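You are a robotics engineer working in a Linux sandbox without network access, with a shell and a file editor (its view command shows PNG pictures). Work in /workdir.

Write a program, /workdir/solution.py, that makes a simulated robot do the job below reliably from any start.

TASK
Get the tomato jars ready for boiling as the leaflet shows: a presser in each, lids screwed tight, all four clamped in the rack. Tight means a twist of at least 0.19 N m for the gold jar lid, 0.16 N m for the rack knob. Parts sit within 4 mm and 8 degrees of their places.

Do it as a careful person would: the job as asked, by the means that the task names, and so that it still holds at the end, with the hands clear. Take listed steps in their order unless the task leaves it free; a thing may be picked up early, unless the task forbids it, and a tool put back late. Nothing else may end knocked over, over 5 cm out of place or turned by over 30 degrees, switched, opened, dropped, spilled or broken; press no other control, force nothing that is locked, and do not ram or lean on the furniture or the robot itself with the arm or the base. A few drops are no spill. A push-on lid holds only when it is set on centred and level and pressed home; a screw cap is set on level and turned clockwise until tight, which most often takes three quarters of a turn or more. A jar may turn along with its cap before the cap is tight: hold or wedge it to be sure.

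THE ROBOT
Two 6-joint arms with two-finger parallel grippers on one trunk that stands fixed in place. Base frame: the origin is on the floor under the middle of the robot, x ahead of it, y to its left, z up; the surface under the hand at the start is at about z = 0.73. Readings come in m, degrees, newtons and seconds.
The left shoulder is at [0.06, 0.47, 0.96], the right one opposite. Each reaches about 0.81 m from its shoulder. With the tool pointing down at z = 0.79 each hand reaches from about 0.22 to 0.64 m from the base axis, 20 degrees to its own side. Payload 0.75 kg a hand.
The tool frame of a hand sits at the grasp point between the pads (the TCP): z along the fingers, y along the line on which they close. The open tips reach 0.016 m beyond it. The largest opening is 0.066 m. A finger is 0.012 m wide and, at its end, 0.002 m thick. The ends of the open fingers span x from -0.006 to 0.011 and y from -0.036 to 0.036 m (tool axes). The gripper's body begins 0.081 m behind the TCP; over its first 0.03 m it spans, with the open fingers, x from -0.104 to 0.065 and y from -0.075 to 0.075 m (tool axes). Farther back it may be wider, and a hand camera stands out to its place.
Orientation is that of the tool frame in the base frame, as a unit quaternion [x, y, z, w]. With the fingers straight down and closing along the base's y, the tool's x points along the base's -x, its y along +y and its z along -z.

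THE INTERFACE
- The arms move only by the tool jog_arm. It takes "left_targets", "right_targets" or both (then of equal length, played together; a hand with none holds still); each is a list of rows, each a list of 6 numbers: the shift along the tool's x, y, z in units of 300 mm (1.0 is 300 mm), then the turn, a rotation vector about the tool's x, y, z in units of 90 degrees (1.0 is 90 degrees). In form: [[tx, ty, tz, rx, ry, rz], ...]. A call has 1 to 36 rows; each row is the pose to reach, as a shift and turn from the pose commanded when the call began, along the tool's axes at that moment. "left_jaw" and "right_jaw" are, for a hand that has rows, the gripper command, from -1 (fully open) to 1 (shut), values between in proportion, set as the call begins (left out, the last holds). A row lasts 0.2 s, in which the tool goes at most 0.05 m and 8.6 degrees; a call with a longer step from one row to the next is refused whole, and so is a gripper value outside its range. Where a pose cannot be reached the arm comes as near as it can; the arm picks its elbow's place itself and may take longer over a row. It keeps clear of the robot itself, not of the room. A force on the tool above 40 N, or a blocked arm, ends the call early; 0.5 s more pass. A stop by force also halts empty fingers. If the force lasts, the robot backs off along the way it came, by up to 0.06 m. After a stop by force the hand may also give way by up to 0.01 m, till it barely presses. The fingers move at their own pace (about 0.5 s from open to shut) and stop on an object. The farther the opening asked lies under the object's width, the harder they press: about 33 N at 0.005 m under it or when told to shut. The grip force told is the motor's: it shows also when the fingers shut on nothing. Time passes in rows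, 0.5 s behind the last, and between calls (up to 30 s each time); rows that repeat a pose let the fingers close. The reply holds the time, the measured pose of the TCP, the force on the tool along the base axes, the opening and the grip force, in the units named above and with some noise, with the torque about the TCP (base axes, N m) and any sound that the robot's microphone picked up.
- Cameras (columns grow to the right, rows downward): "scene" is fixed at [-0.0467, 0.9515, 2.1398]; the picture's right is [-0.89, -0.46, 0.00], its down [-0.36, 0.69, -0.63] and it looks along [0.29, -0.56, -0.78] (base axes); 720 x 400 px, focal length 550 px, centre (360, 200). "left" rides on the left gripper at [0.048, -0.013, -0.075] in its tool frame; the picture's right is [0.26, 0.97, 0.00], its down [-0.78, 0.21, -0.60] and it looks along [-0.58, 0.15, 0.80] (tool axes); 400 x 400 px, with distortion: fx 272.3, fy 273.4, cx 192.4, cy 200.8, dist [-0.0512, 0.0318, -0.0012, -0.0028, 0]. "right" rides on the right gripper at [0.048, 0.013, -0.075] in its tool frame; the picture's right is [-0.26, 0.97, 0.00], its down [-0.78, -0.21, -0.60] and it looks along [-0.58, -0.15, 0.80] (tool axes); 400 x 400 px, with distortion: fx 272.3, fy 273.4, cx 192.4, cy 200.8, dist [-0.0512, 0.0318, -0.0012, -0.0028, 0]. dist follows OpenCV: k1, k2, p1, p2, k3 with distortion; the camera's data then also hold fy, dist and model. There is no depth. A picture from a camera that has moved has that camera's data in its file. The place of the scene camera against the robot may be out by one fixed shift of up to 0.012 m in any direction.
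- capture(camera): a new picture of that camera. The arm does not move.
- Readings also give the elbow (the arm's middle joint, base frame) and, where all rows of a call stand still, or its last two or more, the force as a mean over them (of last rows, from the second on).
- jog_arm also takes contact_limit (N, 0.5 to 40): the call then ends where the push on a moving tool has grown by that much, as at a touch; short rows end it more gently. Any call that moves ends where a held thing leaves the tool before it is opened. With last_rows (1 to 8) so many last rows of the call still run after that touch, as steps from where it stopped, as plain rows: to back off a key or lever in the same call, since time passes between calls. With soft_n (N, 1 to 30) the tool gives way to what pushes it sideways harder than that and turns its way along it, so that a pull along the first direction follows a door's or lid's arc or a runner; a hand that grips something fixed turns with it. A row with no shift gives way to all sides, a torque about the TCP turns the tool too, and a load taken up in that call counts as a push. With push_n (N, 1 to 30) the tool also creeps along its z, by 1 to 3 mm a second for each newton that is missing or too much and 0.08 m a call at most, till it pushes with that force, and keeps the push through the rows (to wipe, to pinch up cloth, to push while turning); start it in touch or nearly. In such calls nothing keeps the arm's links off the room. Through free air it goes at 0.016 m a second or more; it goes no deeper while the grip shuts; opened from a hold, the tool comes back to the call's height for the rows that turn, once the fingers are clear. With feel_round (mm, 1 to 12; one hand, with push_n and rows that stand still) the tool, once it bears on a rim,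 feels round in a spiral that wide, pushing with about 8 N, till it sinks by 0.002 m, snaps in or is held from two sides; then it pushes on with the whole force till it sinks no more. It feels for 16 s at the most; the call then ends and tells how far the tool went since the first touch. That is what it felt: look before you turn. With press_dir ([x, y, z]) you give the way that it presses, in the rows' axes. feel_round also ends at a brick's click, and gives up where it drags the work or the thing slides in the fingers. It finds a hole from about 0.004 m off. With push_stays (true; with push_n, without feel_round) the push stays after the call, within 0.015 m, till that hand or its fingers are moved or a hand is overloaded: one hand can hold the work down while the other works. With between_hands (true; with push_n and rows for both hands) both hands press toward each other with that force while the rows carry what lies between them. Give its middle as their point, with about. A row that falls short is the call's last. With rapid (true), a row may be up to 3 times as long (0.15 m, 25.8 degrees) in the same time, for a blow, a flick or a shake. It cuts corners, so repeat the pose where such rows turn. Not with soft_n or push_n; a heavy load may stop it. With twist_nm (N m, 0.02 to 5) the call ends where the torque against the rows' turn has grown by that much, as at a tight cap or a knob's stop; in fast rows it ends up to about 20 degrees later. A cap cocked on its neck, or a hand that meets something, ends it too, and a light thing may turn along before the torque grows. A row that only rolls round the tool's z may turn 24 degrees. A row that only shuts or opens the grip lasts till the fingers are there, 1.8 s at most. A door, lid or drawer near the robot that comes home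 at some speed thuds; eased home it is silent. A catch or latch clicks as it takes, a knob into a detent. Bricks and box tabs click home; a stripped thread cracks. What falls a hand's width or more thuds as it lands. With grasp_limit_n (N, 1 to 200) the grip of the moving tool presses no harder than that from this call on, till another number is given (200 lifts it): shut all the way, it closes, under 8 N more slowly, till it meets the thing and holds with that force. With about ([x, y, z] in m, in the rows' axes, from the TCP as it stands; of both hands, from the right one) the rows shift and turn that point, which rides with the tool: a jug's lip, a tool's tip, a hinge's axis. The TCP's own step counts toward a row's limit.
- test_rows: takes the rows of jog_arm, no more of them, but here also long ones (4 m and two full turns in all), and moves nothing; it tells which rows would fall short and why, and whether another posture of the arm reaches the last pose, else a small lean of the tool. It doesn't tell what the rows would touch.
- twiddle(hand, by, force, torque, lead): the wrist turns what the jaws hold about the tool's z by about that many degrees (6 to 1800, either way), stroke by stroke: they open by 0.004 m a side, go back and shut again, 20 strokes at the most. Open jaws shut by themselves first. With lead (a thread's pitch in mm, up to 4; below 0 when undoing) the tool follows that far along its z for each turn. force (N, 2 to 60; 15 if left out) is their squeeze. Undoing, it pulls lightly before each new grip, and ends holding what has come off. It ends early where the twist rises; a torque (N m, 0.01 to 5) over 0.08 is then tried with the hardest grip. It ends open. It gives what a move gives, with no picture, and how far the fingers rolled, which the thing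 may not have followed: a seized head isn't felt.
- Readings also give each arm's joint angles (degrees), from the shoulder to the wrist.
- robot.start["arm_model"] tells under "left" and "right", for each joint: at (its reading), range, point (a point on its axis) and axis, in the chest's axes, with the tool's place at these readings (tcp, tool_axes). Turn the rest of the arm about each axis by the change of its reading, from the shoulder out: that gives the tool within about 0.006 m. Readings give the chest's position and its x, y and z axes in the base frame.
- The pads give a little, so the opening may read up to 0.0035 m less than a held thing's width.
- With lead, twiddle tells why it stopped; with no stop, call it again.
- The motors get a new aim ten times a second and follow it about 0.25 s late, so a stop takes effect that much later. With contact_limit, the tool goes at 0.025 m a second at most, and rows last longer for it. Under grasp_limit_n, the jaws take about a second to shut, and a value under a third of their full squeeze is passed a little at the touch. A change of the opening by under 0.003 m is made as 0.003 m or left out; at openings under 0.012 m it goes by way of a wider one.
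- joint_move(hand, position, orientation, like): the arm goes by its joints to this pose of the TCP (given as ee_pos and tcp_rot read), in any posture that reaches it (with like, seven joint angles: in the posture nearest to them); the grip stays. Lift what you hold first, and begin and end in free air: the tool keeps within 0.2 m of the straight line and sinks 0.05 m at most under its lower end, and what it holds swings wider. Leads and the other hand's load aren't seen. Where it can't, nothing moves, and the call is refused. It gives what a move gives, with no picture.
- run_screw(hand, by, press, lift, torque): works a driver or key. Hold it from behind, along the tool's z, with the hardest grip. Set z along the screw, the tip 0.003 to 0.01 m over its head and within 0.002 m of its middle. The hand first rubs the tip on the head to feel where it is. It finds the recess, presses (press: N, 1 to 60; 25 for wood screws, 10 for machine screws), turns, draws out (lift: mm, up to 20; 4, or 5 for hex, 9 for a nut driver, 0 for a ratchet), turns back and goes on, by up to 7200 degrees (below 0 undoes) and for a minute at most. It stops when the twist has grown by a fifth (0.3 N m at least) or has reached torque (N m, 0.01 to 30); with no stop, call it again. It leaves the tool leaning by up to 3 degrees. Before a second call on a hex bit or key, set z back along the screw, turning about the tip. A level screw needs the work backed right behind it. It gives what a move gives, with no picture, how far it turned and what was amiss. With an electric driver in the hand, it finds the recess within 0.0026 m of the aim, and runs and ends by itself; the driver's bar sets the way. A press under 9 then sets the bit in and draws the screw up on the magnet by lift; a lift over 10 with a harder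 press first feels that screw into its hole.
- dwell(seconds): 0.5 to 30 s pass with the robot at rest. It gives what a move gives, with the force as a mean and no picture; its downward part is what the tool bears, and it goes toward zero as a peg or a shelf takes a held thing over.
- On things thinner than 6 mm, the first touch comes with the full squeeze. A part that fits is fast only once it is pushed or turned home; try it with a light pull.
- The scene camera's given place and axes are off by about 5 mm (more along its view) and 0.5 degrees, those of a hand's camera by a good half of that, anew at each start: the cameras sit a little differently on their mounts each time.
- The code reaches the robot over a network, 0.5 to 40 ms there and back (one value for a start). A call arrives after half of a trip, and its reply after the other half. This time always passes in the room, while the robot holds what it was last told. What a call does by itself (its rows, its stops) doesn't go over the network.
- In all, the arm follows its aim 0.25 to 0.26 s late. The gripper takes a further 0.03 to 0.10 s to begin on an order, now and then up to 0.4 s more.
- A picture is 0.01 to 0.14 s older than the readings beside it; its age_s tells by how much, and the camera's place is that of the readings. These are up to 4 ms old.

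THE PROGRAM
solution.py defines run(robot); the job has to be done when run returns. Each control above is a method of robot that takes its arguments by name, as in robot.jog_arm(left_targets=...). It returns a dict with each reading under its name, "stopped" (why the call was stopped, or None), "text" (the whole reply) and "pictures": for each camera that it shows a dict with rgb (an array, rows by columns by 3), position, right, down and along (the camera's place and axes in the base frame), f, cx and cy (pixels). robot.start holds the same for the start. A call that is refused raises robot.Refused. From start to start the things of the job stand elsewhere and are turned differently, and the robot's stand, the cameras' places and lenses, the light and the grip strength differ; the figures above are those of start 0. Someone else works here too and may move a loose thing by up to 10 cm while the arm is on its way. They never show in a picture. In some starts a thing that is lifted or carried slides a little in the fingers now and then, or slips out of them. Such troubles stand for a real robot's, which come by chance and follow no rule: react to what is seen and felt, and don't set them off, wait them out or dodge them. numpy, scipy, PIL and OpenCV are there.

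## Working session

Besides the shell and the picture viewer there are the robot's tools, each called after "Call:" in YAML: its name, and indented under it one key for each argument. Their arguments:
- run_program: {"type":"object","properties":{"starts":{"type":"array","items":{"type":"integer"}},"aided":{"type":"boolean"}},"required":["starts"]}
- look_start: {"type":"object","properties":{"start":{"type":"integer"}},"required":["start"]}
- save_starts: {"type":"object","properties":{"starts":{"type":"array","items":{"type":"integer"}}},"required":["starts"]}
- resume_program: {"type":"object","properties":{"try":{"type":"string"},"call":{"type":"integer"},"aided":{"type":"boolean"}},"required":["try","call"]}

Start 0 reads:
time: 0.0
left_ee_pos: [0.3903, 0.147, 0.9638]
left_tcp_rot: [0.002, 1.0, 0.009, -0.009]
left_ft_force: [0.4, 0.0, -0.8]
left_torque: [-0.02, 0.0, 0.05]
left_finger_gap: 0.066
left_grip_force: 0.2
left_joint angles: [44.3, 22.7, 0.0, 76.9, 0.0, 81.8, 44.1]
left_elbow: [0.182, 0.351, 1.2139]
right_ee_pos: [0.3277, -0.13, 0.9848]
right_tcp_rot: [-0.003, 1.0, -0.009, -0.008]
right_ft_force: [0.1, 0.0, 0.7]
right_torque: [0.01, -0.03, 0.02]
right_finger_gap: 0.066
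right_grip_force: 0.0
right_joint angles: [51.8, 16.3, 0.0, 82.7, 0.1, 82.4, 51.4]
right_elbow: [0.1471, -0.359, 1.231]
chest position: [-0.0, 0.0, 0.9602]
chest axes: [[1.0, 0.0, 0.0], [0.0, 1.0, 0.0], [0.0, 0.0, 1.0]]
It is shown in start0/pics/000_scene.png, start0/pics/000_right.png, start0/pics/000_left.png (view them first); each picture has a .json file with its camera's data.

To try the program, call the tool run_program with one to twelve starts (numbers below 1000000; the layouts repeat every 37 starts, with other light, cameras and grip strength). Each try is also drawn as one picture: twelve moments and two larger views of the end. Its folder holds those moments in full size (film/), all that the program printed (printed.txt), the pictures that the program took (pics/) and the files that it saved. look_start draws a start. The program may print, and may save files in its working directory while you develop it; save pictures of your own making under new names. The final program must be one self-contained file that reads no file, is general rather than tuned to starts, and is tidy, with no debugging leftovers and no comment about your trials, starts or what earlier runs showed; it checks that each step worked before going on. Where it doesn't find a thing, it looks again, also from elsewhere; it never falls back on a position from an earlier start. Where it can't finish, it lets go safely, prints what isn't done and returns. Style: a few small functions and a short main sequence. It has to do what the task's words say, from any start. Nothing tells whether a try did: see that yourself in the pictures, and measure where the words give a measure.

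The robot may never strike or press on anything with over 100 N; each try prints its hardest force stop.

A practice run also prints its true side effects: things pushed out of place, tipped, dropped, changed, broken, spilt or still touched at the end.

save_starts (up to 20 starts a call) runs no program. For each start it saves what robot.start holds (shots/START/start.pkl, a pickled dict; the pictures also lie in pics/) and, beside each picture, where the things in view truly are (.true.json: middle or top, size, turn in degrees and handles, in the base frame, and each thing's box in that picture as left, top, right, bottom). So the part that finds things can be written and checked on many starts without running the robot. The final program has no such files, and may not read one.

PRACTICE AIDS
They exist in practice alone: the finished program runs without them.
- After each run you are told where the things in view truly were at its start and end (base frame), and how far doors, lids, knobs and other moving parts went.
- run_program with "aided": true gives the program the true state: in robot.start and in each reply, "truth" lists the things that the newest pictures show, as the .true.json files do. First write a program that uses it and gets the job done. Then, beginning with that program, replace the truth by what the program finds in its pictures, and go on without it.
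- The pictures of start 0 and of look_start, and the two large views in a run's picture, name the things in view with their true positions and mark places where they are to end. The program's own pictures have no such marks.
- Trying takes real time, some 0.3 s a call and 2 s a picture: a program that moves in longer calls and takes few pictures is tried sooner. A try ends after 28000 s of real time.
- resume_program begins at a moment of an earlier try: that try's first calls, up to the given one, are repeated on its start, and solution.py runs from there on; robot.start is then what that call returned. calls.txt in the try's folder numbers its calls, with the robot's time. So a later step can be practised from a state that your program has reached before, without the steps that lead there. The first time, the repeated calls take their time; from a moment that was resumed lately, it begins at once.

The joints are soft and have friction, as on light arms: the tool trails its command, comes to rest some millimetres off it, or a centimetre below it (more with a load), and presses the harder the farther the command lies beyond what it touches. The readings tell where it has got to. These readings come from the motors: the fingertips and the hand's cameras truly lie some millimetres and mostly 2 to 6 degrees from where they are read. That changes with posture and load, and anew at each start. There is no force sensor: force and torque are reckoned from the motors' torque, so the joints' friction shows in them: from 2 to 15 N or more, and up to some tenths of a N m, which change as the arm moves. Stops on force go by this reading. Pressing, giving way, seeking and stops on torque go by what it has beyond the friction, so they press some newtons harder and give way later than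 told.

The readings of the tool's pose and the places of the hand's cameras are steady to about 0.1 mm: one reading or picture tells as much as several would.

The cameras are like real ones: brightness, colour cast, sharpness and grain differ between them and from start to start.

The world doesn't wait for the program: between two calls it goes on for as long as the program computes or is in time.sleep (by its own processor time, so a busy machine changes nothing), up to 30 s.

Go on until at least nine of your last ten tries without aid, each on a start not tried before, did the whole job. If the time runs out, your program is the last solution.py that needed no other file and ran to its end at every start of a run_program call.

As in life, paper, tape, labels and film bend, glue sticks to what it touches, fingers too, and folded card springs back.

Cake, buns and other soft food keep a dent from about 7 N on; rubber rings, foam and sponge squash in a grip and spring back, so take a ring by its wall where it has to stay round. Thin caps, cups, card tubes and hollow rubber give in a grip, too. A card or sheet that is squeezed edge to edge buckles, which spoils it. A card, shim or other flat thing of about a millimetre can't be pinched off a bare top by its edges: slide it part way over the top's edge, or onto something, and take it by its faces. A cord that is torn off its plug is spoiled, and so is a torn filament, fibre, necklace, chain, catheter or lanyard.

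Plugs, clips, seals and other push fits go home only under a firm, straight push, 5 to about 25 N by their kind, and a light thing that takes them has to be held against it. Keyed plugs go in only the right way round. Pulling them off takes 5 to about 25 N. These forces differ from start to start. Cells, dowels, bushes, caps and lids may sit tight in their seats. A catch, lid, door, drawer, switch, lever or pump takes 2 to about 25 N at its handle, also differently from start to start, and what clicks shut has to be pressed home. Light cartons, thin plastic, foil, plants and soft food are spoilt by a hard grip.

```bash
cd /workdir; ls -laR . | head -50; cat start0/pics/*.json; nproc; free -g
```

```text
.:
total 16
drwxr-xr-x  4 agent agent 4096 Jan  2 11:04 .
drwxr-xr-x 22 root  root  4096 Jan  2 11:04 ..
drwxr-xr-x  2 agent agent 4096 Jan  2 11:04 pics
drwxr-xr-x  3 agent agent 4096 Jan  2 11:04 start0

./pics:
total 8
drwxr-xr-x 2 agent agent 4096 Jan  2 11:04 .
drwxr-xr-x 4 agent agent 4096 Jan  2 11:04 ..

./start0:
total 12
drwxr-xr-x 3 agent agent 4096 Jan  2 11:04 .
drwxr-xr-x 4 agent agent 4096 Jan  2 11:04 ..
drwxr-xr-x 2 agent agent 4096 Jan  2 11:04 pics

./start0/pics:
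total 972
drwxr-xr-x 2 agent agent   4096 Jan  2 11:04 .
drwxr-xr-x 3 agent agent   4096 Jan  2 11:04 ..
-rw-r--r-- 1 agent agent    277 Jan  1  1970 000_left.json
-rw-r--r-- 1 agent agent 240539 Jan  1  1970 000_left.png
-rw-r--r-- 1 agent agent    280 Jan  1  1970 000_right.json
-rw-r--r-- 1 agent agent 223041 Jan  1  1970 000_right.png
-rw-r--r-- 1 agent agent    200 Jan  1  1970 000_scene.json
-rw-r--r-- 1 agent agent 506753 Jan  1  1970 000_scene.png
{"position": [0.344, 0.1332, 1.0399], "right": [-0.2528, 0.9673, 0.0213], "down": [0.7867, 0.1927, 0.5866], "along": [0.5632, 0.1651, -0.8097], "f": 272.3, "cx": 192.4, "cy": 200.8, "fy": 273.4, "dist": [-0.0512, 0.0318, -0.0012, -0.0028, 0], "model": "radial", "age_s": 0.047}{"position": [0.2808, -0.1156, 1.0598], "right": [0.2509, 0.9678, -0.0208], "down": [0.7861, -0.1912, 0.5878], "along": [0.5649, -0.1638, -0.8087], "f": 272.3, "cx": 192.4, "cy": 200.8, "fy": 273.4, "dist": [-0.0512, 0.0318, -0.0012, -0.0028, 0], "model": "radial", "age_s": 0.05}{"position": [-0.0467, 0.9515, 2.1398], "right": [-0.8862, -0.4634, 0.0], "down": [-0.3593, 0.6872, -0.6314], "along": [0.2926, -0.5595, -0.7755], "f": 549.5, "cx": 360.0, "cy": 200.0, "age_s": 0.053}2
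               total        used        free      shared  buff/cache   available
Mem:               3           0           3           0           0           3
Swap:              0           0           0
```

View /workdir/start0/pics/000_scene.png

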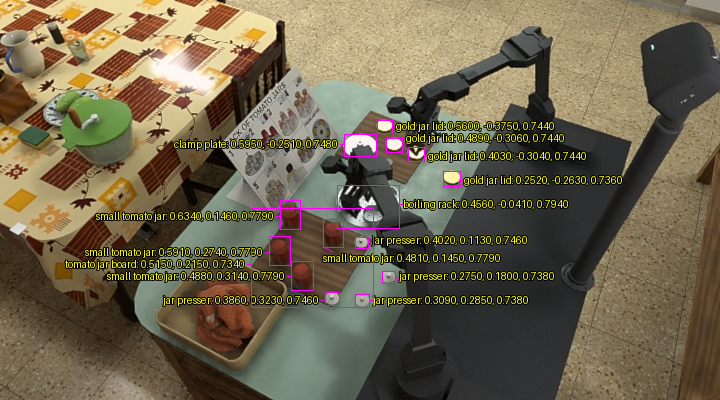

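View /workdir/start0/pics/000_right.png

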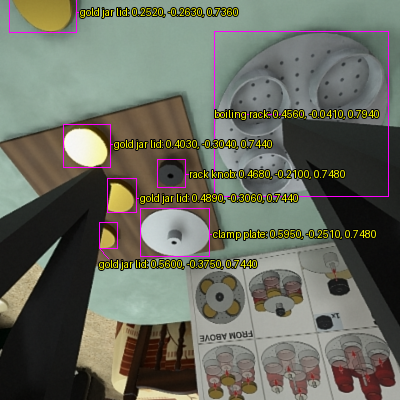

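View /workdir/start0/pics/000_left.png

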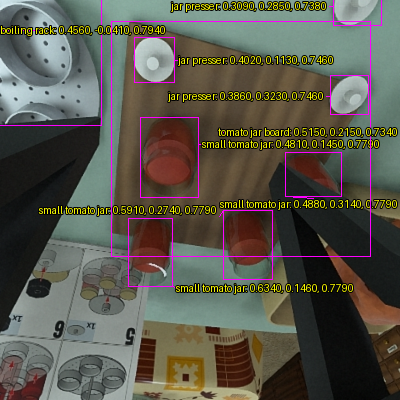

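Call:
save_starts:
  starts: [0,1,2,3,4,5,6,7,8,9,10,11,12,13,14,15,16,17,18,19]

```text
shots/0: start.pkl, pics/000_scene.true.json, pics/000_right.true.json, pics/000_left.true.json
shots/1: start.pkl, pics/000_scene.true.json, pics/000_right.true.json, pics/000_left.true.json
shots/2: start.pkl, pics/000_scene.true.json, pics/000_right.true.json, pics/000_left.true.json
shots/3: start.pkl, pics/000_scene.true.json, pics/000_right.true.json, pics/000_left.true.json
shots/4: start.pkl, pics/000_scene.true.json, pics/000_right.true.json, pics/000_left.true.json
shots/5: start.pkl, pics/000_scene.true.json, pics/000_right.true.json, pics/000_left.true.json
shots/6: start.pkl, pics/000_scene.true.json, pics/000_right.true.json, pics/000_left.true.json
shots/7: start.pkl, pics/000_scene.true.json, pics/000_right.true.json, pics/000_left.true.json
shots/8: start.pkl, pics/000_scene.true.json, pics/000_right.true.json, pics/000_left.true.json
shots/9: start.pkl, pics/000_scene.true.json, pics/000_right.true.json, pics/000_left.true.json
shots/10: start.pkl, pics/000_scene.true.json, pics/000_right.true.json, pics/000_left.true.json
shots/11: start.pkl, pics/000_scene.true.json, pics/000_right.true.json, pics/000_left.true.json
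shots/12: start.pkl, pics/000_scene.true.json, pics/000_right.true.json, pics/000_left.true.json
shots/13: start.pkl, pics/000_scene.true.json, pics/000_right.true.json, pics/000_left.true.json
shots/14: start.pkl, pics/000_scene.true.json, pics/000_right.true.json, pics/000_left.true.json
shots/15: start.pkl, pics/000_scene.true.json, pics/000_right.true.json, pics/000_left.true.json
shots/16: start.pkl, pics/000_scene.true.json, pics/000_right.true.json, pics/000_left.true.json
shots/17: start.pkl, pics/000_scene.true.json, pics/000_right.true.json, pics/000_left.true.json
shots/18: start.pkl, pics/000_scene.true.json, pics/000_right.true.json, pics/000_left.true.json
shots/19: start.pkl, pics/000_scene.true.json, pics/000_right.true.json, pics/000_left.true.json
```

```bash
cd /workdir; ls; ls shots/0 shots/0/pics; cat shots/0/pics/000_scene.true.json; python3 -c "
import pickle
d=pickle.load(open('shots/0/start.pkl','rb'))
for k,v in d.items():
    if k!='pictures': print(k,':',v)
print({c:{k:(v if k!='rgb' else v.shape) for k,v in p.items()} for c,p in d['pictures'].items()})
"; python3 -V; pip list 2>/dev/null; which gcc g++ cc
```

```text
pics
shots
start0
shots/0:
pics
start.pkl

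shots/0/pics:
000_left.json
000_left.png
000_left.true.json
000_right.json
000_right.png
000_right.true.json
000_scene.json
000_scene.png
000_scene.true.json
{"time_s": 0.0, "things": [{"name": "boiling rack", "centre": [0.456, -0.041, 0.794], "size": [0.204, 0.204, 0.127], "yaw": -93.0, "tilt": 0, "foot_top_z": [0.73, 0.857], "box": [337, 185, 399, 228]}, {"name": "small tomato jar", "centre": [0.481, 0.145, 0.779], "size": [0.057, 0.057, 0.082], "yaw": -45.0, "tilt": 0, "foot_top_z": [0.738, 0.82], "box": [323, 219, 343, 247]}, {"name": "jar presser", "centre": [0.402, 0.113, 0.746], "size": [0.04, 0.04, 0.017], "yaw": -90.0, "tilt": 0, "foot_top_z": [0.738, 0.755], "box": [355, 237, 368, 248]}, {"name": "small tomato jar", "centre": [0.591, 0.274, 0.779], "size": [0.057, 0.057, 0.082], "yaw": 78.0, "tilt": 0, "foot_top_z": [0.738, 0.82], "box": [269, 236, 290, 265]}, {"name": "jar presser", "centre": [0.309, 0.285, 0.738], "size": [0.04, 0.04, 0.017], "yaw": 3.0, "tilt": 0, "foot_top_z": [0.73, 0.747], "box": [355, 294, 369, 307]}, {"name": "small tomato jar", "centre": [0.634, 0.146, 0.779], "size": [0.057, 0.057, 0.082], "yaw": 171.0, "tilt": 0, "foot_top_z": [0.738, 0.82], "box": [280, 200, 300, 229]}, {"name": "jar presser", "centre": [0.386, 0.323, 0.746], "size": [0.04, 0.04, 0.017], "yaw": -42.0, "tilt": 0, "foot_top_z": [0.738, 0.755], "box": [325, 292, 339, 305]}, {"name": "small tomato jar", "centre": [0.488, 0.314, 0.779], "size": [0.057, 0.057, 0.082], "yaw": -77.0, "tilt": 0, "foot_top_z": [0.738, 0.82], "box": [291, 261, 313, 290]}, {"name": "jar presser", "centre": [0.275, 0.18, 0.738], "size": [0.04, 0.04, 0.017], "yaw": -7.0, "tilt": 0, "foot_top_z": [0.73, 0.747], "box": [382, 271, 395, 283]}, {"name": "clamp plate", "centre": [0.595, -0.251, 0.748],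 "size": [0.116, 0.11, 0.021], "yaw": -92.0, "tilt": 0, "foot_top_z": [0.738, 0.759], "box": [344, 134, 376, 156]}, {"name": "gold jar lid", "centre": [0.403, -0.304, 0.744], "size": [0.056, 0.056, 0.012], "yaw": 41.0, "tilt": 0, "foot_top_z": [0.738, 0.75], "box": [408, 147, 424, 161]}, {"name": "gold jar lid", "centre": [0.252, -0.263, 0.736], "size": [0.056, 0.056, 0.012], "yaw": 178.0, "tilt": 0, "foot_top_z": [0.73, 0.742], "box": [443, 171, 460, 186]}, {"name": "gold jar lid", "centre": [0.56, -0.375, 0.744], "size": [0.056, 0.056, 0.012], "yaw": 90.0, "tilt": 0, "foot_top_z": [0.738, 0.75], "box": [377, 120, 392, 133]}, {"name": "gold jar lid", "centre": [0.489, -0.306, 0.744], "size": [0.056, 0.056, 0.012], "yaw": -92.0, "tilt": 0, "foot_top_z": [0.738, 0.75], "box": [386, 138, 402, 152]}, {"name": "rack knob", "centre": [0.468, -0.21, 0.748], "size": [0.036, 0.034, 0.02], "yaw": -93.0, "tilt": 0, "foot_top_z": [0.738, 0.758]}, {"name": "tomato jar board", "centre": [0.515, 0.215, 0.734], "size": [0.26, 0.28, 0.008], "yaw": -90.0, "tilt": 0, "foot_top_z": [0.73, 0.738], "box": [251, 208, 373, 307]}]}stopped : None
text : time: 0.0
left_ee_pos: [0.3903, 0.147, 0.9638]
left_tcp_rot: [0.002, 1.0, 0.009, -0.009]
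left_ft_force: [0.4, 0.0, -0.8]
left_torque: [-0.02, 0.0, 0.05]
left_finger_gap: 0.066
left_grip_force: 0.2
left_joint angles: [44.3, 22.7, 0.0, 76.9, 0.0, 81.8, 44.1]
left_elbow: [0.182, 0.351, 1.2139]
right_ee_pos: [0.3277, -0.13, 0.9848]
right_tcp_rot: [-0.003, 1.0, -0.009, -0.008]
right_ft_force: [0.1, 0.0, 0.7]
right_torque: [0.01, -0.03, 0.02]
right_finger_gap: 0.066
right_grip_force: 0.0
right_joint angles: [51.8, 16.3, 0.0, 82.7, 0.1, 82.4, 51.4]
right_elbow: [0.1471, -0.359, 1.231]
chest position: [-0.0, 0.0, 0.9602]
chest axes: [[1.0, 0.0, 0.0], [0.0, 1.0, 0.0], [0.0, 0.0, 1.0]]
time : 0.0
left_ee_pos : [0.3903, 0.147, 0.9638]
left_tcp_rot : [0.002, 1.0, 0.009, -0.009]
left_ft_force : [0.4, 0.0, -0.8]
left_torque : [-0.02, 0.0, 0.05]
left_finger_gap : 0.066
left_grip_force : 0.2
left_joint angles : [44.3, 22.7, 0.0, 76.9, 0.0, 81.8, 44.1]
left_elbow : [0.182, 0.351, 1.2139]
right_ee_pos : [0.3277, -0.13, 0.9848]
right_tcp_rot : [-0.003, 1.0, -0.009, -0.008]
right_ft_force : [0.1, 0.0, 0.7]
right_torque : [0.01, -0.03, 0.02]
right_finger_gap : 0.066
right_grip_force : 0.0
right_joint angles : [51.8, 16.3, 0.0, 82.7, 0.1, 82.4, 51.4]
right_elbow : [0.1471, -0.359, 1.231]
chest position : [-0.0, 0.0, 0.9602]
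chest axes : [[1.0, 0.0, 0.0], [0.0, 1.0, 0.0], [0.0, 0.0, 1.0]]
arm_model : {'left': {'at': [44.34, 22.75, 0.01, 76.87, 0.03, 81.79, 44.12], 'range': [[-175.0, 175.0], [-104.0, 70.0], [0.0, 0.0], [2.0, 178.0], [-175.0, 175.0], [-105.0, 126.0], [-175.0, 175.0]], 'point': [[0.06, 0.47, -0.0481], [0.06, 0.47, 0.0], [0.06, 0.47, 0.0], [0.1822, 0.3505, 0.2536], [0.3233, 0.2127, 0.2202], [0.3938, 0.1438, 0.2035], [0.3919, 0.1456, 0.0988]], 'axis': [[0.0, 0.0, -1.0], [0.6989, 0.7152, 0.0], [0.0, 0.0, 0.0], [0.6989, 0.7152, 0.0], [-0.7051, 0.6891, 0.167], [0.6989, 0.7152, -0.0005], [0.0179, -0.0168, 0.9997]], 'slides': [False, False, False, False, False, False, False], 'tcp': [0.3903, 0.1471, 0.0039], 'tool_axes': [[-0.9998, 0.0029, 0.0171], [0.0032, 0.9999, 0.0167], [-0.0171, 0.0168, -0.9997]]}, 'right': {'at': [51.76, 16.26, 0.01, 82.72, 0.09, 82.4, 51.4], 'range': [[-175.0, 175.0], [-104.0, 70.0], [0.0, 0.0], [2.0, 178.0], [-175.0, 175.0], [-105.0, 126.0], [-175.0, 175.0]], 'point': [[0.06, -0.47, -0.048], [0.06, -0.47, 0.0], [0.06, -0.47, 0.0], [0.1474, -0.3591, 0.2713], [0.2697, -0.204, 0.2401], [0.3308, -0.1264, 0.2245], [0.3291, -0.1283, 0.1198]], 'axis': [[0.0, 0.0, 1.0], [-0.7854, 0.619, 0.0], [0.0, 0.0, 0.0], [-0.7854, 0.619, 0.0], [0.6114, 0.7758, -0.1561], [-0.7852, 0.6192, 0.0016], [-0.0161, -0.0179, -0.9997]], 'slides': [False, False, False, False, False, False, False], 'tcp': [0.3276, -0.13, 0.0248], 'tool_axes': [[-0.9999, -0.005, 0.0154], [-0.0053, 0.9998, -0.0179], [-0.0153, -0.0179, -0.9997]]}}
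{'scene': {'position': array([-0.0467,  0.9515,  2.1398]), 'right': array([-0.8862, -0.4634,  0.    ]), 'down': array([-0.3593,  0.6872, -0.6314]), 'along': array([ 0.2926, -0.5595, -0.7755]), 'f': 549.5, 'cx': 360.0, 'cy': 200.0, 'age_s': 0.053, 'rgb': (400, 720, 3)}, 'right': {'position': array([ 0.2808, -0.1156,  1.0598]), 'right': array([ 0.2509,  0.9678, -0.0208]), 'down': array([ 0.7861, -0.1912,  0.5878]), 'along': array([ 0.5649, -0.1638, -0.8087]), 'f': 272.3, 'cx': 192.4, 'cy': 200.8, 'fy': 273.4, 'dist': array([-0.0512,  0.0318, -0.0012, -0.0028,  0.    ]), 'model': 'radial', 'age_s': 0.05, 'rgb': (400, 400, 3)}, 'left': {'position': array([0.344 , 0.1332, 1.0399]), 'right': array([-0.2528,  0.9673,  0.0213]), 'down': array([0.7867, 0.1927, 0.5866]), 'along': array([ 0.5632,  0.1651, -0.8097]), 'f': 272.3, 'cx': 192.4, 'cy': 200.8, 'fy': 273.4, 'dist': array([-0.0512,  0.0318, -0.0012, -0.0028,  0.    ]), 'model': 'radial', 'age_s': 0.047, 'rgb': (400, 400, 3)}}
Python 3.13.15which: no gcc in (/usr/local/sbin:/usr/local/bin:/usr/sbin:/usr/bin:/sbin:/bin)
which: no g++ in (/usr/local/sbin:/usr/local/bin:/usr/sbin:/usr/bin:/sbin:/bin)
which: no cc in (/usr/local/sbin:/usr/local/bin:/usr/sbin:/usr/bin:/sbin:/bin)
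```

```bash
cd /workdir; python3 -c "
import numpy, scipy, cv2, PIL
print(numpy.__version__, scipy.__version__, cv2.__version__, PIL.__version__)
try:
    import matplotlib; print('mpl', matplotlib.__version__)
except Exception as e: print(e)
"
cat > /workdir/mont.py <<'E'
import sys,cv2,numpy as np
def mont(files,out,cols=3,scale=1.0,rot=False):
    ims=[]
    for f in files:
        im=cv2.imread(f) if isinstance(f,str) else f
        if rot: im=im[::-1,::-1].copy()
        if scale!=1: im=cv2.resize(im,None,fx=scale,fy=scale,interpolation=cv2.INTER_CUBIC)
        if isinstance(f,str): cv2.putText(im,f[-28:],(2,12),0,0.4,(0,255,255),1)
        ims.append(im)
    h=max(i.shape[0] for i in ims);w=max(i.shape[1] for i in ims)
    rows=(len(ims)+cols-1)//cols
    M=np.zeros((rows*h,cols*w,3),np.uint8)
    for k,i in enumerate(ims):
        M[k//cols*h:k//cols*h+i.shape[0],k%cols*w:k%cols*w+i.shape[1]]=i
    cv2.imwrite(out,M)
if __name__=='__main__':
    mont(sys.argv[4:],sys.argv[1],int(sys.argv[2]),float(sys.argv[3]))
E
mkdir -p v; python3 mont.py v/a.png 2 1 shots/{0,1,2,3,4,5}/pics/000_scene.png
python3 - <<'E'
import json
for s in range(20):
    T=json.load(open(f'/workdir/shots/{s}/pics/000_scene.true.json'))['things']
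    print(s,' | '.join(f"{t['name'].split()[-1]} {t['centre'][0]:.3f},{t['centre'][1]:.3f},{t['foot_top_z'][0]:.3f}" + (f" y{t['yaw']:.0f}" if t['name'].split()[-1] in('rack','plate','board') else '') for t in sorted(T,key=lambda t:t['name'])))
E
```

```text
2.3.5 1.16.1 4.12.0 12.3.0
No module named 'matplotlib'
0 rack 0.456,-0.041,0.730 y-93 | plate 0.595,-0.251,0.738 y-92 | lid 0.403,-0.304,0.738 | lid 0.252,-0.263,0.730 | lid 0.560,-0.375,0.738 | lid 0.489,-0.306,0.738 | presser 0.402,0.113,0.738 | presser 0.309,0.285,0.730 | presser 0.386,0.323,0.738 | presser 0.275,0.180,0.730 | knob 0.468,-0.210,0.738 | jar 0.481,0.145,0.738 | jar 0.591,0.274,0.738 | jar 0.634,0.146,0.738 | jar 0.488,0.314,0.738 | board 0.515,0.215,0.730 y-90
1 rack 0.517,-0.003,0.730 y-92 | plate 0.644,-0.200,0.738 y-90 | lid 0.455,-0.170,0.738 | lid 0.431,-0.333,0.738 | lid 0.633,-0.331,0.738 | lid 0.535,-0.234,0.738 | presser 0.454,0.229,0.738 | presser 0.335,0.232,0.730 | presser 0.440,0.317,0.738 | presser 0.334,0.370,0.730 | knob 0.515,-0.340,0.738 | jar 0.525,0.180,0.738 | jar 0.613,0.165,0.738 | jar 0.603,0.303,0.738 | jar 0.689,0.309,0.738 | board 0.565,0.265,0.730 y-90
2 rack 0.530,-0.045,0.730 y-90 | plate 0.646,-0.222,0.738 y94 | lid 0.455,-0.220,0.738 | lid 0.449,-0.372,0.738 | lid 0.525,-0.193,0.738 | lid 0.541,-0.310,0.738 | presser 0.570,0.316,0.738 | presser 0.320,0.317,0.730 | presser 0.350,0.186,0.730 | presser 0.452,0.317,0.738 | knob 0.515,-0.390,0.738 | jar 0.525,0.130,0.738 | jar 0.571,0.237,0.738 | jar 0.668,0.117,0.738 | jar 0.677,0.211,0.738 | board 0.565,0.215,0.730 y-90
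3 rack 0.462,0.016,0.730 y-1 | plate 0.594,-0.200,0.738 y-90 | lid 0.405,-0.170,0.738 | lid 0.386,-0.332,0.738 | lid 0.487,-0.170,0.738 | lid 0.595,-0.328,0.738 | presser 0.652,0.282,0.738 | presser 0.402,0.231,0.738 | presser 0.367,0.325,0.727 | presser 0.320,0.233,0.730 | knob 0.465,-0.340,0.738 | jar 0.475,0.180,0.738 | jar 0.558,0.244,0.738 | jar 0.600,0.351,0.738 | jar 0.510,0.365,0.738 | board 0.515,0.265,0.730 y-90
4 rack 0.446,-0.037,0.730 y-90 | plate 0.594,-0.250,0.738 y-90 | lid 0.405,-0.220,0.738 | lid 0.258,-0.342,0.730 | lid 0.487,-0.220,0.738 | lid 0.585,-0.360,0.738 | board 0.515,-0.305,0.730 y-90 | presser 0.363,0.111,0.728 | presser 0.271,0.229,0.730 | presser 0.402,0.249,0.738 | presser 0.360,0.320,0.728 | jar 0.482,0.121,0.738 | jar 0.566,0.318,0.738 | jar 0.608,0.197,0.738 | jar 0.491,0.221,0.738 | board 0.515,0.215,0.730 y-90
5 rack 0.510,-0.093,0.730 y-92 | plate 0.641,-0.335,0.738 y89 | lid 0.455,-0.270,0.738 | lid 0.404,-0.392,0.728 | lid 0.537,-0.270,0.738 | lid 0.583,-0.451,0.738 | board 0.565,-0.355,0.730 y-90 | presser 0.547,0.082,0.738 | presser 0.452,0.199,0.738 | presser 0.429,0.281,0.738 | knob 0.515,-0.440,0.738 | jar 0.634,0.257,0.738 | jar 0.553,0.166,0.738 | jar 0.671,0.098,0.738 | jar 0.409,0.123,0.726
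6 rack 0.441,-0.101,0.730 y-92 | plate 0.594,-0.300,0.738 y-90 | lid 0.405,-0.270,0.738 | lid 0.450,-0.373,0.738 | lid 0.487,-0.270,0.738 | lid 0.556,-0.426,0.738 | presser 0.369,0.068,0.726 | presser 0.291,0.276,0.730 | presser 0.324,0.154,0.730 | presser 0.404,0.271,0.738 | knob 0.465,-0.440,0.738 | jar 0.476,0.084,0.738 | jar 0.484,0.226,0.738 | jar 0.559,0.121,0.738 | jar 0.598,0.255,0.738 | board 0.516,0.169,0.730 y-90
7 rack 0.420,-0.098,0.730 y180 | plate 0.594,-0.300,0.738 y-90 | lid 0.405,-0.270,0.738 | lid 0.262,-0.326,0.730 | lid 0.487,-0.270,0.738 | lid 0.536,-0.456,0.738 | presser 0.373,0.067,0.738 | presser 0.391,0.131,0.738 | presser 0.278,0.279,0.730 | presser 0.273,0.170,0.730 | knob 0.465,-0.440,0.738 | jar 0.464,0.080,0.738 | jar 0.500,0.251,0.738 | jar 0.578,0.070,0.738 | jar 0.602,0.201,0.738 | board 0.504,0.165,0.730 y-90
8 rack 0.533,-0.042,0.730 y-90 | plate 0.650,-0.276,0.738 y-94 | lid 0.463,-0.234,0.738 | lid 0.421,-0.333,0.729 | lid 0.589,-0.417,0.738 | lid 0.538,-0.320,0.738 | board 0.567,-0.326,0.730 y-94 | presser 0.533,0.172,0.738 | presser 0.350,0.316,0.730 | presser 0.439,0.218,0.738 | knob 0.516,-0.399,0.738 | jar 0.613,0.315,0.738 | jar 0.521,0.256,0.738 | jar 0.603,0.199,0.738 | jar 0.694,0.284,0.738
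9 rack 0.480,0.105,0.730 y-90 | plate 0.592,-0.099,0.738 y-88 | lid 0.388,-0.243,0.738 | lid 0.592,-0.248,0.738 | lid 0.483,-0.115,0.738 | board 0.515,-0.157,0.730 y-88 | presser 0.369,0.275,0.729 | presser 0.339,0.334,0.730 | presser 0.376,0.487,0.738 | presser 0.294,0.415,0.730 | knob 0.469,-0.244,0.738 | jar 0.499,0.288,0.738 | jar 0.511,0.427,0.738 | jar 0.605,0.460,0.738 | jar 0.613,0.363,0.738 | board 0.515,0.365,0.730 y-90
10 rack 0.475,-0.041,0.730 y-89 | plate 0.594,-0.250,0.738 y-90 | lid 0.405,-0.220,0.738 | lid 0.310,-0.320,0.730 | lid 0.487,-0.220,0.738 | lid 0.557,-0.374,0.738 | presser 0.402,0.113,0.738 | presser 0.295,0.207,0.730 | presser 0.410,0.184,0.738 | presser 0.281,0.271,0.730 | knob 0.465,-0.390,0.738 | jar 0.475,0.130,0.738 | jar 0.475,0.257,0.738 | jar 0.554,0.115,0.738 | jar 0.562,0.274,0.738 | board 0.515,0.215,0.730 y-90
11 rack 0.464,-0.052,0.730 y-93 | plate 0.609,-0.242,0.738 y-86 | lid 0.405,-0.220,0.738 | lid 0.264,-0.262,0.730 | lid 0.485,-0.314,0.738 | lid 0.552,-0.416,0.738 | board 0.515,-0.305,0.730 y-90 | presser 0.402,0.113,0.738 | presser 0.307,0.227,0.730 | presser 0.372,0.182,0.728 | presser 0.314,0.338,0.730 | knob 0.465,-0.390,0.738 | jar 0.479,0.218,0.738 | jar 0.506,0.324,0.738 | jar 0.593,0.118,0.738 | jar 0.612,0.245,0.738
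12 rack 0.480,0.005,0.730 y-90 | plate 0.594,-0.200,0.738 y-90 | lid 0.383,-0.364,0.728 | lid 0.361,-0.253,0.730 | lid 0.487,-0.170,0.738 | lid 0.542,-0.380,0.738 | board 0.515,-0.255,0.730 y-90 | presser 0.402,0.163,0.738 | presser 0.377,0.255,0.738 | presser 0.298,0.256,0.730 | presser 0.280,0.381,0.730 | knob 0.465,-0.340,0.738 | jar 0.475,0.180,0.738 | jar 0.670,0.277,0.728 | jar 0.591,0.159,0.738 | jar 0.527,0.319,0.738
13 rack 0.480,0.005,0.730 y-90 | plate 0.594,-0.200,0.738 y-90 | lid 0.461,-0.254,0.738 | lid 0.317,-0.277,0.730 | lid 0.487,-0.170,0.738 | lid 0.554,-0.355,0.738 | presser 0.628,0.266,0.738 | presser 0.344,0.383,0.730 | presser 0.402,0.299,0.738 | presser 0.288,0.302,0.730 | knob 0.465,-0.340,0.738 | jar 0.388,0.162,0.738 | jar 0.507,0.270,0.738 | jar 0.605,0.166,0.738 | jar 0.506,0.360,0.738 | board 0.515,0.265,0.730 y-90
14 rack 0.530,-0.045,0.730 y-90 | plate 0.644,-0.250,0.738 y-90 | lid 0.455,-0.220,0.738 | lid 0.427,-0.328,0.738 | lid 0.607,-0.399,0.738 | lid 0.529,-0.289,0.738 | presser 0.506,0.101,0.738 | presser 0.365,0.231,0.730 | presser 0.328,0.307,0.730 | presser 0.452,0.317,0.738 | knob 0.520,-0.364,0.738 | jar 0.520,0.192,0.738 | jar 0.592,0.314,0.738 | jar 0.634,0.119,0.738 | jar 0.720,0.217,0.726 | board 0.565,0.215,0.730 y-90
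15 rack 0.488,0.003,0.730 y-88 | plate 0.603,-0.277,0.738 y-178 | lid 0.414,-0.157,0.738 | lid 0.370,-0.281,0.728 | lid 0.487,-0.170,0.738 | lid 0.491,-0.260,0.738 | presser 0.618,0.342,0.738 | presser 0.310,0.365,0.730 | presser 0.290,0.282,0.730 | presser 0.402,0.367,0.738 | knob 0.465,-0.340,0.738 | jar 0.475,0.180,0.738 | jar 0.487,0.267,0.738 | jar 0.608,0.189,0.738 | jar 0.526,0.363,0.738 | board 0.515,0.265,0.730 y-90
16 rack 0.527,-0.095,0.730 y-96 | plate 0.644,-0.300,0.738 y-90 | lid 0.402,-0.435,0.730 | lid 0.460,-0.334,0.738 | lid 0.595,-0.450,0.738 | lid 0.541,-0.360,0.738 | board 0.565,-0.355,0.730 y-90 | presser 0.437,0.103,0.738 | presser 0.345,0.177,0.730 | presser 0.452,0.199,0.738 | presser 0.379,0.271,0.730 | knob 0.515,-0.440,0.738 | jar 0.525,0.080,0.738 | jar 0.546,0.265,0.738 | jar 0.615,0.080,0.738 | jar 0.649,0.206,0.738
17 rack 0.487,0.004,0.730 y-95 | plate 0.594,-0.200,0.738 y-90 | lid 0.406,-0.196,0.738 | lid 0.372,-0.319,0.727 | lid 0.487,-0.170,0.738 | lid 0.590,-0.348,0.738 | board 0.515,-0.255,0.730 y-90 | presser 0.665,0.265,0.727 | presser 0.402,0.231,0.738 | presser 0.324,0.238,0.730 | presser 0.371,0.358,0.727 | jar 0.357,0.161,0.729 | jar 0.475,0.347,0.738 | jar 0.569,0.247,0.738 | jar 0.591,0.347,0.738 | board 0.515,0.265,0.730 y-90
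18 rack 0.480,-0.095,0.730 y-90 | plate 0.593,-0.290,0.738 y-88 | lid 0.380,-0.463,0.728 | lid 0.363,-0.363,0.728 | lid 0.485,-0.264,0.738 | lid 0.558,-0.418,0.738 | board 0.516,-0.348,0.730 y-88 | presser 0.382,0.097,0.738 | presser 0.313,0.290,0.730 | presser 0.407,0.231,0.738 | presser 0.332,0.209,0.730 | knob 0.470,-0.435,0.738 | jar 0.470,0.057,0.738 | jar 0.475,0.180,0.738 | jar 0.565,0.080,0.738 | jar 0.604,0.170,0.738
19 rack 0.480,0.005,0.730 y-90 | plate 0.597,-0.254,0.738 y1 | lid 0.266,-0.193,0.730 | lid 0.382,-0.351,0.738 | lid 0.487,-0.170,0.738 | lid 0.538,-0.374,0.738 | board 0.515,-0.255,0.730 y-90 | presser 0.402,0.163,0.738 | presser 0.394,0.258,0.738 | presser 0.295,0.300,0.730 | presser 0.378,0.357,0.738 | knob 0.465,-0.340,0.738 | jar 0.615,0.239,0.738 | jar 0.496,0.326,0.738 | jar 0.569,0.154,0.738 | jar 0.604,0.368,0.738
```

View /workdir/v/a.png

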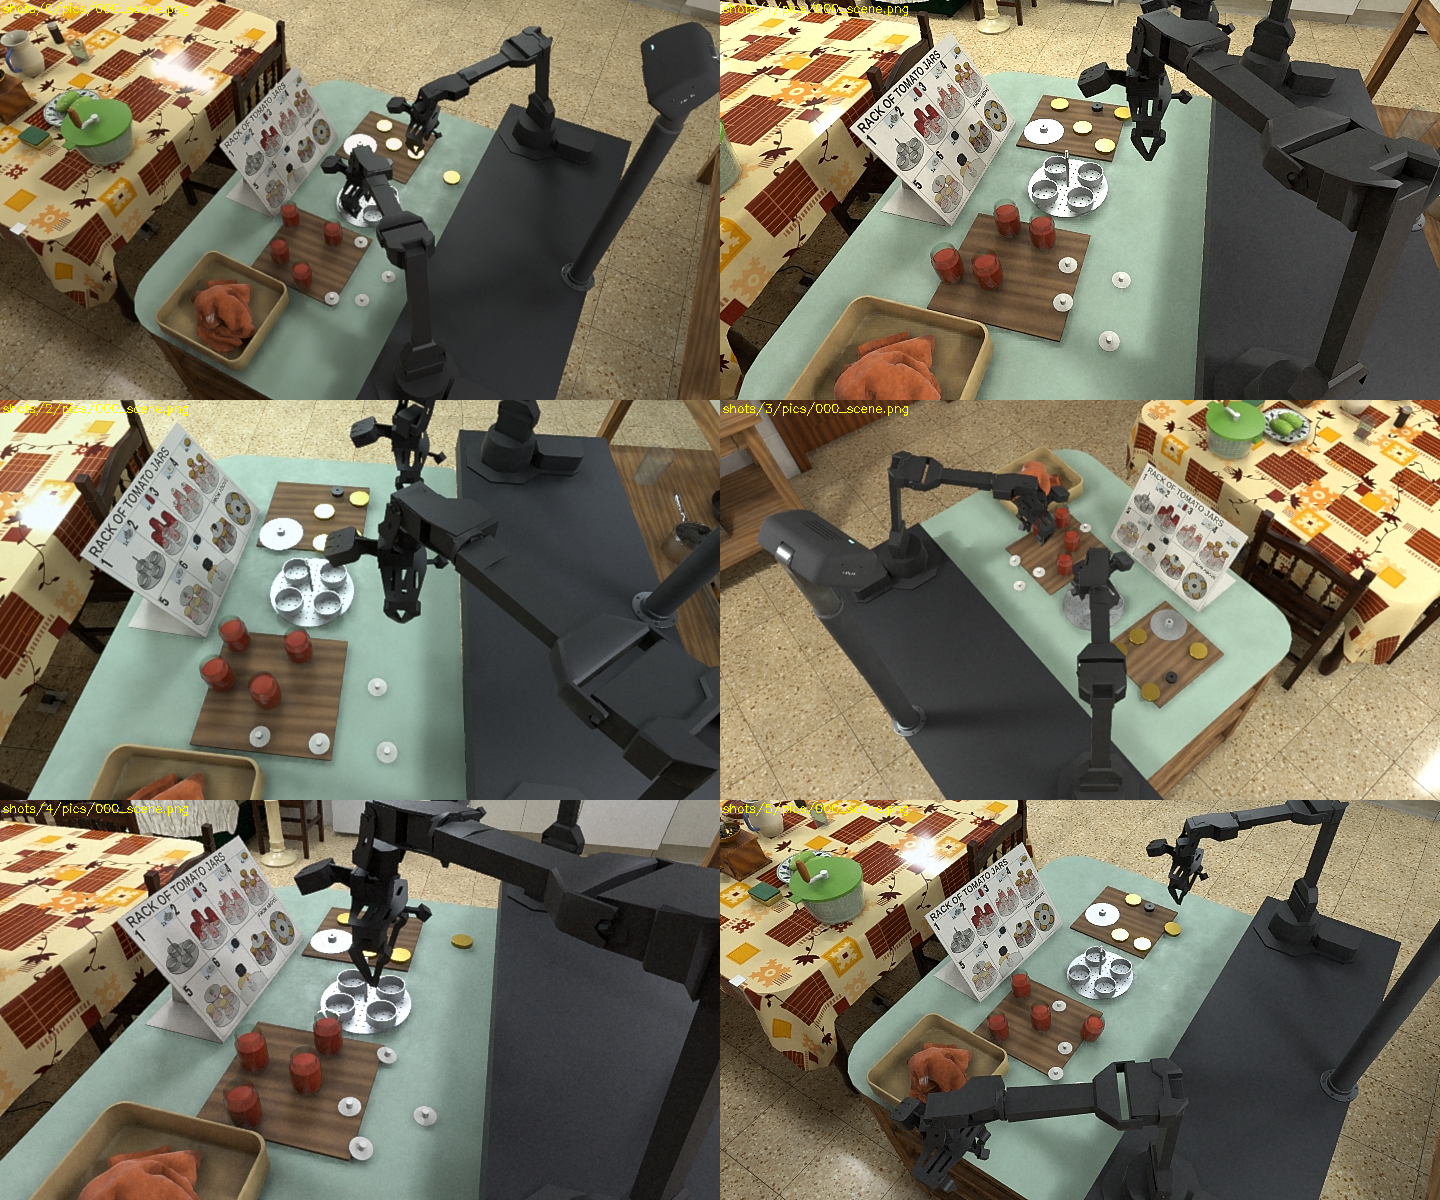

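Call:
save_starts:
  starts: [20,21,22,23,24,25,26]

```text
shots/20: start.pkl, pics/000_scene.true.json, pics/000_right.true.json, pics/000_left.true.json
shots/21: start.pkl, pics/000_scene.true.json, pics/000_right.true.json, pics/000_left.true.json
shots/22: start.pkl, pics/000_scene.true.json, pics/000_right.true.json, pics/000_left.true.json
shots/23: start.pkl, pics/000_scene.true.json, pics/000_right.true.json, pics/000_left.true.json
shots/24: start.pkl, pics/000_scene.true.json, pics/000_right.true.json, pics/000_left.true.json
shots/25: start.pkl, pics/000_scene.true.json, pics/000_right.true.json, pics/000_left.true.json
shots/26: start.pkl, pics/000_scene.true.json, pics/000_right.true.json, pics/000_left.true.json
```

```bash
cd /workdir; python3 - <<'E'
import json,pickle,glob
for s in range(27):
    d=pickle.load(open(f'shots/{s}/start.pkl','rb'))
    print(s,d['left_ee_pos'],d['right_ee_pos'],d['left_tcp_rot'],d['right_tcp_rot'],d['chest position'],d['arm_model']['left']['point'][1],d['pictures']['scene']['position'],d['pictures']['scene']['f'],d['pictures']['left']['f'],d['pictures']['left']['cx'],d['pictures']['left']['dist'])
    seen={}
    for c in('scene','left','right'):
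        for t in json.load(open(f'shots/{s}/pics/000_{c}.true.json'))['things']:
            seen[(t['name'],tuple(t['centre']))]=t
    for t in seen.values():
        if t['tilt']: print('    ',t['name'],t['centre'],t['tilt'],t['foot_top_z'])
print(set(k for t in seen.values() for k in t))
E
python3 mont.py v/a.png 4 1 shots/{1,2,3,4,5,6}/pics/000_{left,right}.png
```

```text
0 [0.3903, 0.147, 0.9638] [0.3277, -0.13, 0.9848] [0.002, 1.0, 0.009, -0.009] [-0.003, 1.0, -0.009, -0.008] [-0.0, 0.0, 0.9602] [0.06, 0.47, 0.0] [-0.0467  0.9515  2.1398] 549.5 272.3 192.4 [-0.0512  0.0318 -0.0012 -0.0028  0.    ]
1 [0.3297, 0.1275, 1.0318] [0.2731, -0.0933, 1.0637] [0.002, 1.0, 0.01, -0.008] [-0.004, 1.0, -0.01, -0.005] [-0.0002, -0.0, 0.96] [0.06, 0.47, 0.0] [0.3151 0.6771 1.4859] 403.5 272.3 192.4 [-0.0512  0.0318 -0.0012 -0.0028  0.    ]
2 [0.3215, 0.1475, 1.0109] [0.3241, -0.14, 0.9991] [0.002, 1.0, 0.009, -0.007] [-0.003, 1.0, -0.009, -0.007] [-0.0001, -0.0001, 0.9599] [0.06, 0.47, 0.0] [0.3429 0.5361 1.5634] 412.0 272.3 192.4 [-0.0512  0.0318 -0.0012 -0.0028  0.    ]
3 [0.3753, 0.1831, 1.0029] [0.3304, -0.124, 1.0319] [0.002, 1.0, 0.007, -0.008] [-0.003, 1.0, -0.01, -0.008] [-0.0, 0.0001, 0.96] [0.06, 0.47, 0.0] [-0.205  -0.7244  2.2668] 549.5 272.3 192.4 [-0.0512  0.0318 -0.0012 -0.0028  0.    ]
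     jar presser [0.367, 0.325, 0.744] 19 [0.727, 0.761]
4 [0.3655, 0.2025, 1.023] [0.3168, -0.1576, 1.0469] [0.002, 1.0, 0.007, -0.008] [-0.002, 1.0, -0.009, -0.006] [0.0, 0.0, 0.9599] [0.06, 0.47, 0.0] [0.2509 0.7007 1.3905] 441.1 272.3 192.4 [-0.0512  0.0318 -0.0012 -0.0028  0.    ]
     jar presser [0.363, 0.111, 0.743] 16 [0.728, 0.759]
     jar presser [0.36, 0.32, 0.743] 15 [0.728, 0.758]
5 [0.3564, 0.6795, 1.0313] [0.3426, -0.2395, 1.0226] [-0.001, 1.0, -0.007, -0.011] [-0.002, 1.0, -0.006, -0.007] [-0.0, 0.0001, 0.96] [0.06, 0.47, 0.0] [-0.0177  0.9009  1.9546] 532.3 272.3 192.4 [-0.0512  0.0318 -0.0012 -0.0028  0.    ]
     small tomato jar [0.409, 0.123, 0.776] 16 [0.726, 0.826]
     gold jar lid [0.404, -0.392, 0.741] 10 [0.728, 0.754]
6 [0.3922, 0.142, 0.9626] [0.3813, -0.2705, 1.07] [0.002, 1.0, 0.009, -0.009] [0.0, 1.0, -0.007, -0.009] [0.0002, -0.0001, 0.9602] [0.06, 0.47, 0.0] [0.2792 0.4773 1.6091] 402.7 272.3 192.4 [-0.0512  0.0318 -0.0012 -0.0028  0.    ]
     jar presser [0.369, 0.068, 0.745] 21 [0.726, 0.763]
7 [0.3397, 0.0952, 1.0127] [0.3157, -0.1584, 1.0282] [0.003, 1.0, 0.01, -0.007] [-0.002, 1.0, -0.009, -0.007] [0.0, -0.0001, 0.9599] [0.06, 0.47, 0.0] [ 0.1752 -0.8227  1.4792] 549.5 272.3 192.4 [-0.0512  0.0318 -0.0012 -0.0028  0.    ]
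8 [0.3479, 0.6915, 1.049] [0.3678, -0.1971, 1.0155] [-0.002, 1.0, -0.008, -0.01] [-0.002, 1.0, -0.008, -0.009] [0.0001, 0.0, 0.96] [0.06, 0.47, 0.0] [-0.0534  0.9566  1.9162] 549.5 272.3 192.4 [-0.0512  0.0318 -0.0012 -0.0028  0.    ]
     gold jar lid [0.421, -0.333, 0.743] 14 [0.729, 0.757]
9 [0.3899, 0.356, 1.003] [0.3474, -0.0519, 0.978] [0.001, 1.0, 0.004, -0.01] [-0.003, 1.0, -0.011, -0.007] [-0.0001, -0.0001, 0.96] [0.06, 0.47, 0.0] [-0.0204 -0.9839  2.0908] 549.5 272.3 192.4 [-0.0512  0.0318 -0.0012 -0.0028  0.    ]
     jar presser [0.369, 0.275, 0.745] 22 [0.729, 0.761]
10 [0.3766, 0.1788, 0.9719] [0.3645, -0.204, 1.0163] [0.002, 1.0, 0.008, -0.009] [-0.003, 1.0, -0.007, -0.008] [-0.0001, -0.0, 0.9599] [0.06, 0.47, 0.0] [0.2432 0.4916 1.5586] 399.3 272.3 192.4 [-0.0512  0.0318 -0.0012 -0.0028  0.    ]
11 [0.3378, 0.1017, 0.9975] [0.3781, -0.1752, 0.9854] [0.003, 1.0, 0.011, -0.007] [-0.002, 1.0, -0.007, -0.009] [0.0, -0.0001, 0.96] [0.06, 0.47, 0.0] [-0.2635 -0.6401  1.7802] 549.5 272.3 192.4 [-0.0512  0.0318 -0.0012 -0.0028  0.    ]
     jar presser [0.372, 0.182, 0.746] 27 [0.728, 0.764]
12 [0.3232, 0.1444, 1.0489] [0.3246, -0.1383, 0.9959] [0.002, 1.0, 0.009, -0.008] [-0.002, 1.0, -0.009, -0.006] [0.0, 0.0, 0.96] [0.06, 0.47, 0.0] [0.1096 0.7167 1.408 ] 453.2 272.3 192.4 [-0.0512  0.0318 -0.0012 -0.0028  0.    ]
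     small tomato jar [0.67, 0.277, 0.776] 17 [0.728, 0.825]
     gold jar lid [0.383, -0.364, 0.743] 15 [0.728, 0.758]
     gold jar lid [0.361, -0.253, 0.742] 11 [0.73, 0.754]
13 [0.3651, 0.2037, 1.0366] [0.33, -0.1237, 1.0153] [0.002, 1.0, 0.007, -0.008] [-0.003, 1.0, -0.009, -0.006] [0.0001, 0.0, 0.9599] [0.06, 0.47, 0.0] [0.1126 0.6878 1.9178] 549.5 272.3 192.4 [-0.0512  0.0318 -0.0012 -0.0028  0.    ]
14 [0.3371, 0.1067, 0.9925] [0.2667, -0.1136, 1.0623] [0.002, 1.0, 0.01, -0.007] [-0.003, 1.0, -0.01, -0.006] [0.0001, 0.0002, 0.9601] [0.06, 0.47, 0.0] [ 0.2229 -0.749   1.4769] 476.7 272.3 192.4 [-0.0512  0.0318 -0.0012 -0.0028  0.    ]
     small tomato jar [0.72, 0.217, 0.776] 16 [0.726, 0.827]
15 [0.3972, 0.2323, 0.9891] [0.3384, -0.0976, 0.9712] [0.002, 1.0, 0.005, -0.009] [-0.003, 1.0, -0.01, -0.007] [-0.0, -0.0001, 0.9598] [0.06, 0.47, 0.0] [-0.0549 -0.9394  2.2153] 549.5 272.3 192.4 [-0.0512  0.0318 -0.0012 -0.0028  0.    ]
     gold jar lid [0.37, -0.281, 0.743] 15 [0.728, 0.758]
16 [0.3324, 0.1211, 1.053] [0.3884, -0.211, 0.9974] [0.002, 1.0, 0.01, -0.008] [-0.003, 1.0, -0.006, -0.008] [0.0002, 0.0, 0.96] [0.06, 0.47, 0.0] [0.2838 0.6274 1.3918] 420.5 272.3 192.4 [-0.0512  0.0318 -0.0012 -0.0028  0.    ]
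     gold jar lid [0.402, -0.435, 0.741] 9 [0.73, 0.752]
17 [0.3075, 0.1761, 1.0658] [0.3356, -0.1081, 0.979] [0.002, 1.0, 0.009, -0.007] [-0.002, 1.0, -0.01, -0.007] [0.0001, 0.0, 0.9601] [0.06, 0.47, 0.0] [0.1765 0.6879 1.4841] 455.2 272.3 192.4 [-0.0512  0.0318 -0.0012 -0.0028  0.    ]
     small tomato jar [0.357, 0.161, 0.776] 14 [0.729, 0.822]
     jar presser [0.665, 0.265, 0.744] 18 [0.727, 0.76]
     jar presser [0.371, 0.358, 0.746] 26 [0.727, 0.764]
     gold jar lid [0.372, -0.319, 0.744] 16 [0.727, 0.761]
18 [0.3364, 0.1083, 1.0085] [0.4357, -0.2739, 0.9802] [0.002, 1.0, 0.01, -0.007] [-0.002, 1.0, -0.004, -0.01] [0.0001, -0.0001, 0.96] [0.06, 0.47, 0.0] [0.2557 0.4129 1.6388] 386.2 272.3 192.4 [-0.0512  0.0318 -0.0012 -0.0028  0.    ]
     gold jar lid [0.38, -0.463, 0.742] 13 [0.728, 0.757]
     gold jar lid [0.363, -0.363, 0.742] 11 [0.728, 0.755]
19 [0.36, 0.2126, 1.057] [0.3366, -0.1032, 0.9889] [0.002, 1.0, 0.007, -0.009] [-0.002, 1.0, -0.01, -0.007] [0.0, -0.0002, 0.9599] [0.06, 0.47, 0.0] [-0.1654  0.913   2.1987] 549.5 272.3 192.4 [-0.0512  0.0318 -0.0012 -0.0028  0.    ]
20 [0.3313, 0.1225, 0.9895] [0.3105, -0.1692, 1.054] [0.003, 1.0, 0.01, -0.007] [-0.003, 1.0, -0.009, -0.008] [-0.0001, -0.0002, 0.9599] [0.06, 0.47, 0.0] [ 0.0326 -0.8037  1.413 ] 499.3 272.3 192.4 [-0.0512  0.0318 -0.0012 -0.0028  0.    ]
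     gold jar lid [0.387, -0.481, 0.742] 12 [0.728, 0.756]
     gold jar lid [0.36, -0.371, 0.741] 11 [0.73, 0.753]
21 [0.3492, 0.2307, 1.0327] [0.3297, -0.1242, 0.982] [0.001, 1.0, 0.007, -0.009] [-0.003, 1.0, -0.01, -0.007] [0.0, 0.0001, 0.9599] [0.06, 0.47, 0.0] [0.0325 1.0218 1.5713] 549.5 272.3 192.4 [-0.0512  0.0318 -0.0012 -0.0028  0.    ]
22 [0.3335, 0.1156, 1.0217] [0.3696, -0.1932, 1.031] [0.002, 1.0, 0.009, -0.007] [-0.003, 1.0, -0.007, -0.009] [0.0002, -0.0, 0.96] [0.06, 0.47, 0.0] [-0.0274 -1.0825  1.5831] 549.5 272.3 192.4 [-0.0512  0.0318 -0.0012 -0.0028  0.    ]
23 [0.3489, 0.2298, 1.0314] [0.2771, -0.0807, 1.0367] [0.003, 1.0, 0.007, -0.008] [-0.003, 1.0, -0.01, -0.005] [-0.0001, 0.0002, 0.9599] [0.06, 0.47, 0.0] [-0.0085 -1.0092  1.5117] 549.5 272.3 192.4 [-0.0512  0.0318 -0.0012 -0.0028  0.    ]
     jar presser [0.371, 0.17, 0.745] 24 [0.728, 0.762]
     gold jar lid [0.363, -0.311, 0.742] 12 [0.728, 0.756]
24 [0.3252, 0.1403, 1.0531] [0.3934, -0.136, 0.9738] [0.002, 1.0, 0.008, -0.007] [-0.002, 1.0, -0.008, -0.009] [0.0, 0.0, 0.96] [0.06, 0.47, 0.0] [0.2124 0.7278 1.3256] 447.3 272.3 192.4 [-0.0512  0.0318 -0.0012 -0.0028  0.    ]
     gold jar lid [0.361, -0.34, 0.742] 11 [0.728, 0.756]
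25 [0.3333, 0.117, 1.0161] [0.3361, -0.1057, 1.0362] [0.003, 1.0, 0.01, -0.007] [-0.003, 1.0, -0.009, -0.007] [-0.0, 0.0002, 0.96] [0.06, 0.47, 0.0] [0.1546 0.5078 1.6892] 428.5 272.3 192.4 [-0.0512  0.0318 -0.0012 -0.0028  0.    ]
26 [0.3402, 0.0949, 1.0109] [0.4068, -0.231, 1.0049] [0.002, 1.0, 0.01, -0.007] [-0.003, 1.0, -0.007, -0.01] [0.0001, 0.0, 0.9599] [0.06, 0.47, 0.0] [ 0.1605 -0.5702  1.7075] 488.9 272.3 192.4 [-0.0512  0.0318 -0.0012 -0.0028  0.    ]
     gold jar lid [0.367, -0.353, 0.742] 13 [0.728, 0.757]
{'tilt', 'box', 'name', 'yaw', 'size', 'foot_top_z', 'centre'}
```

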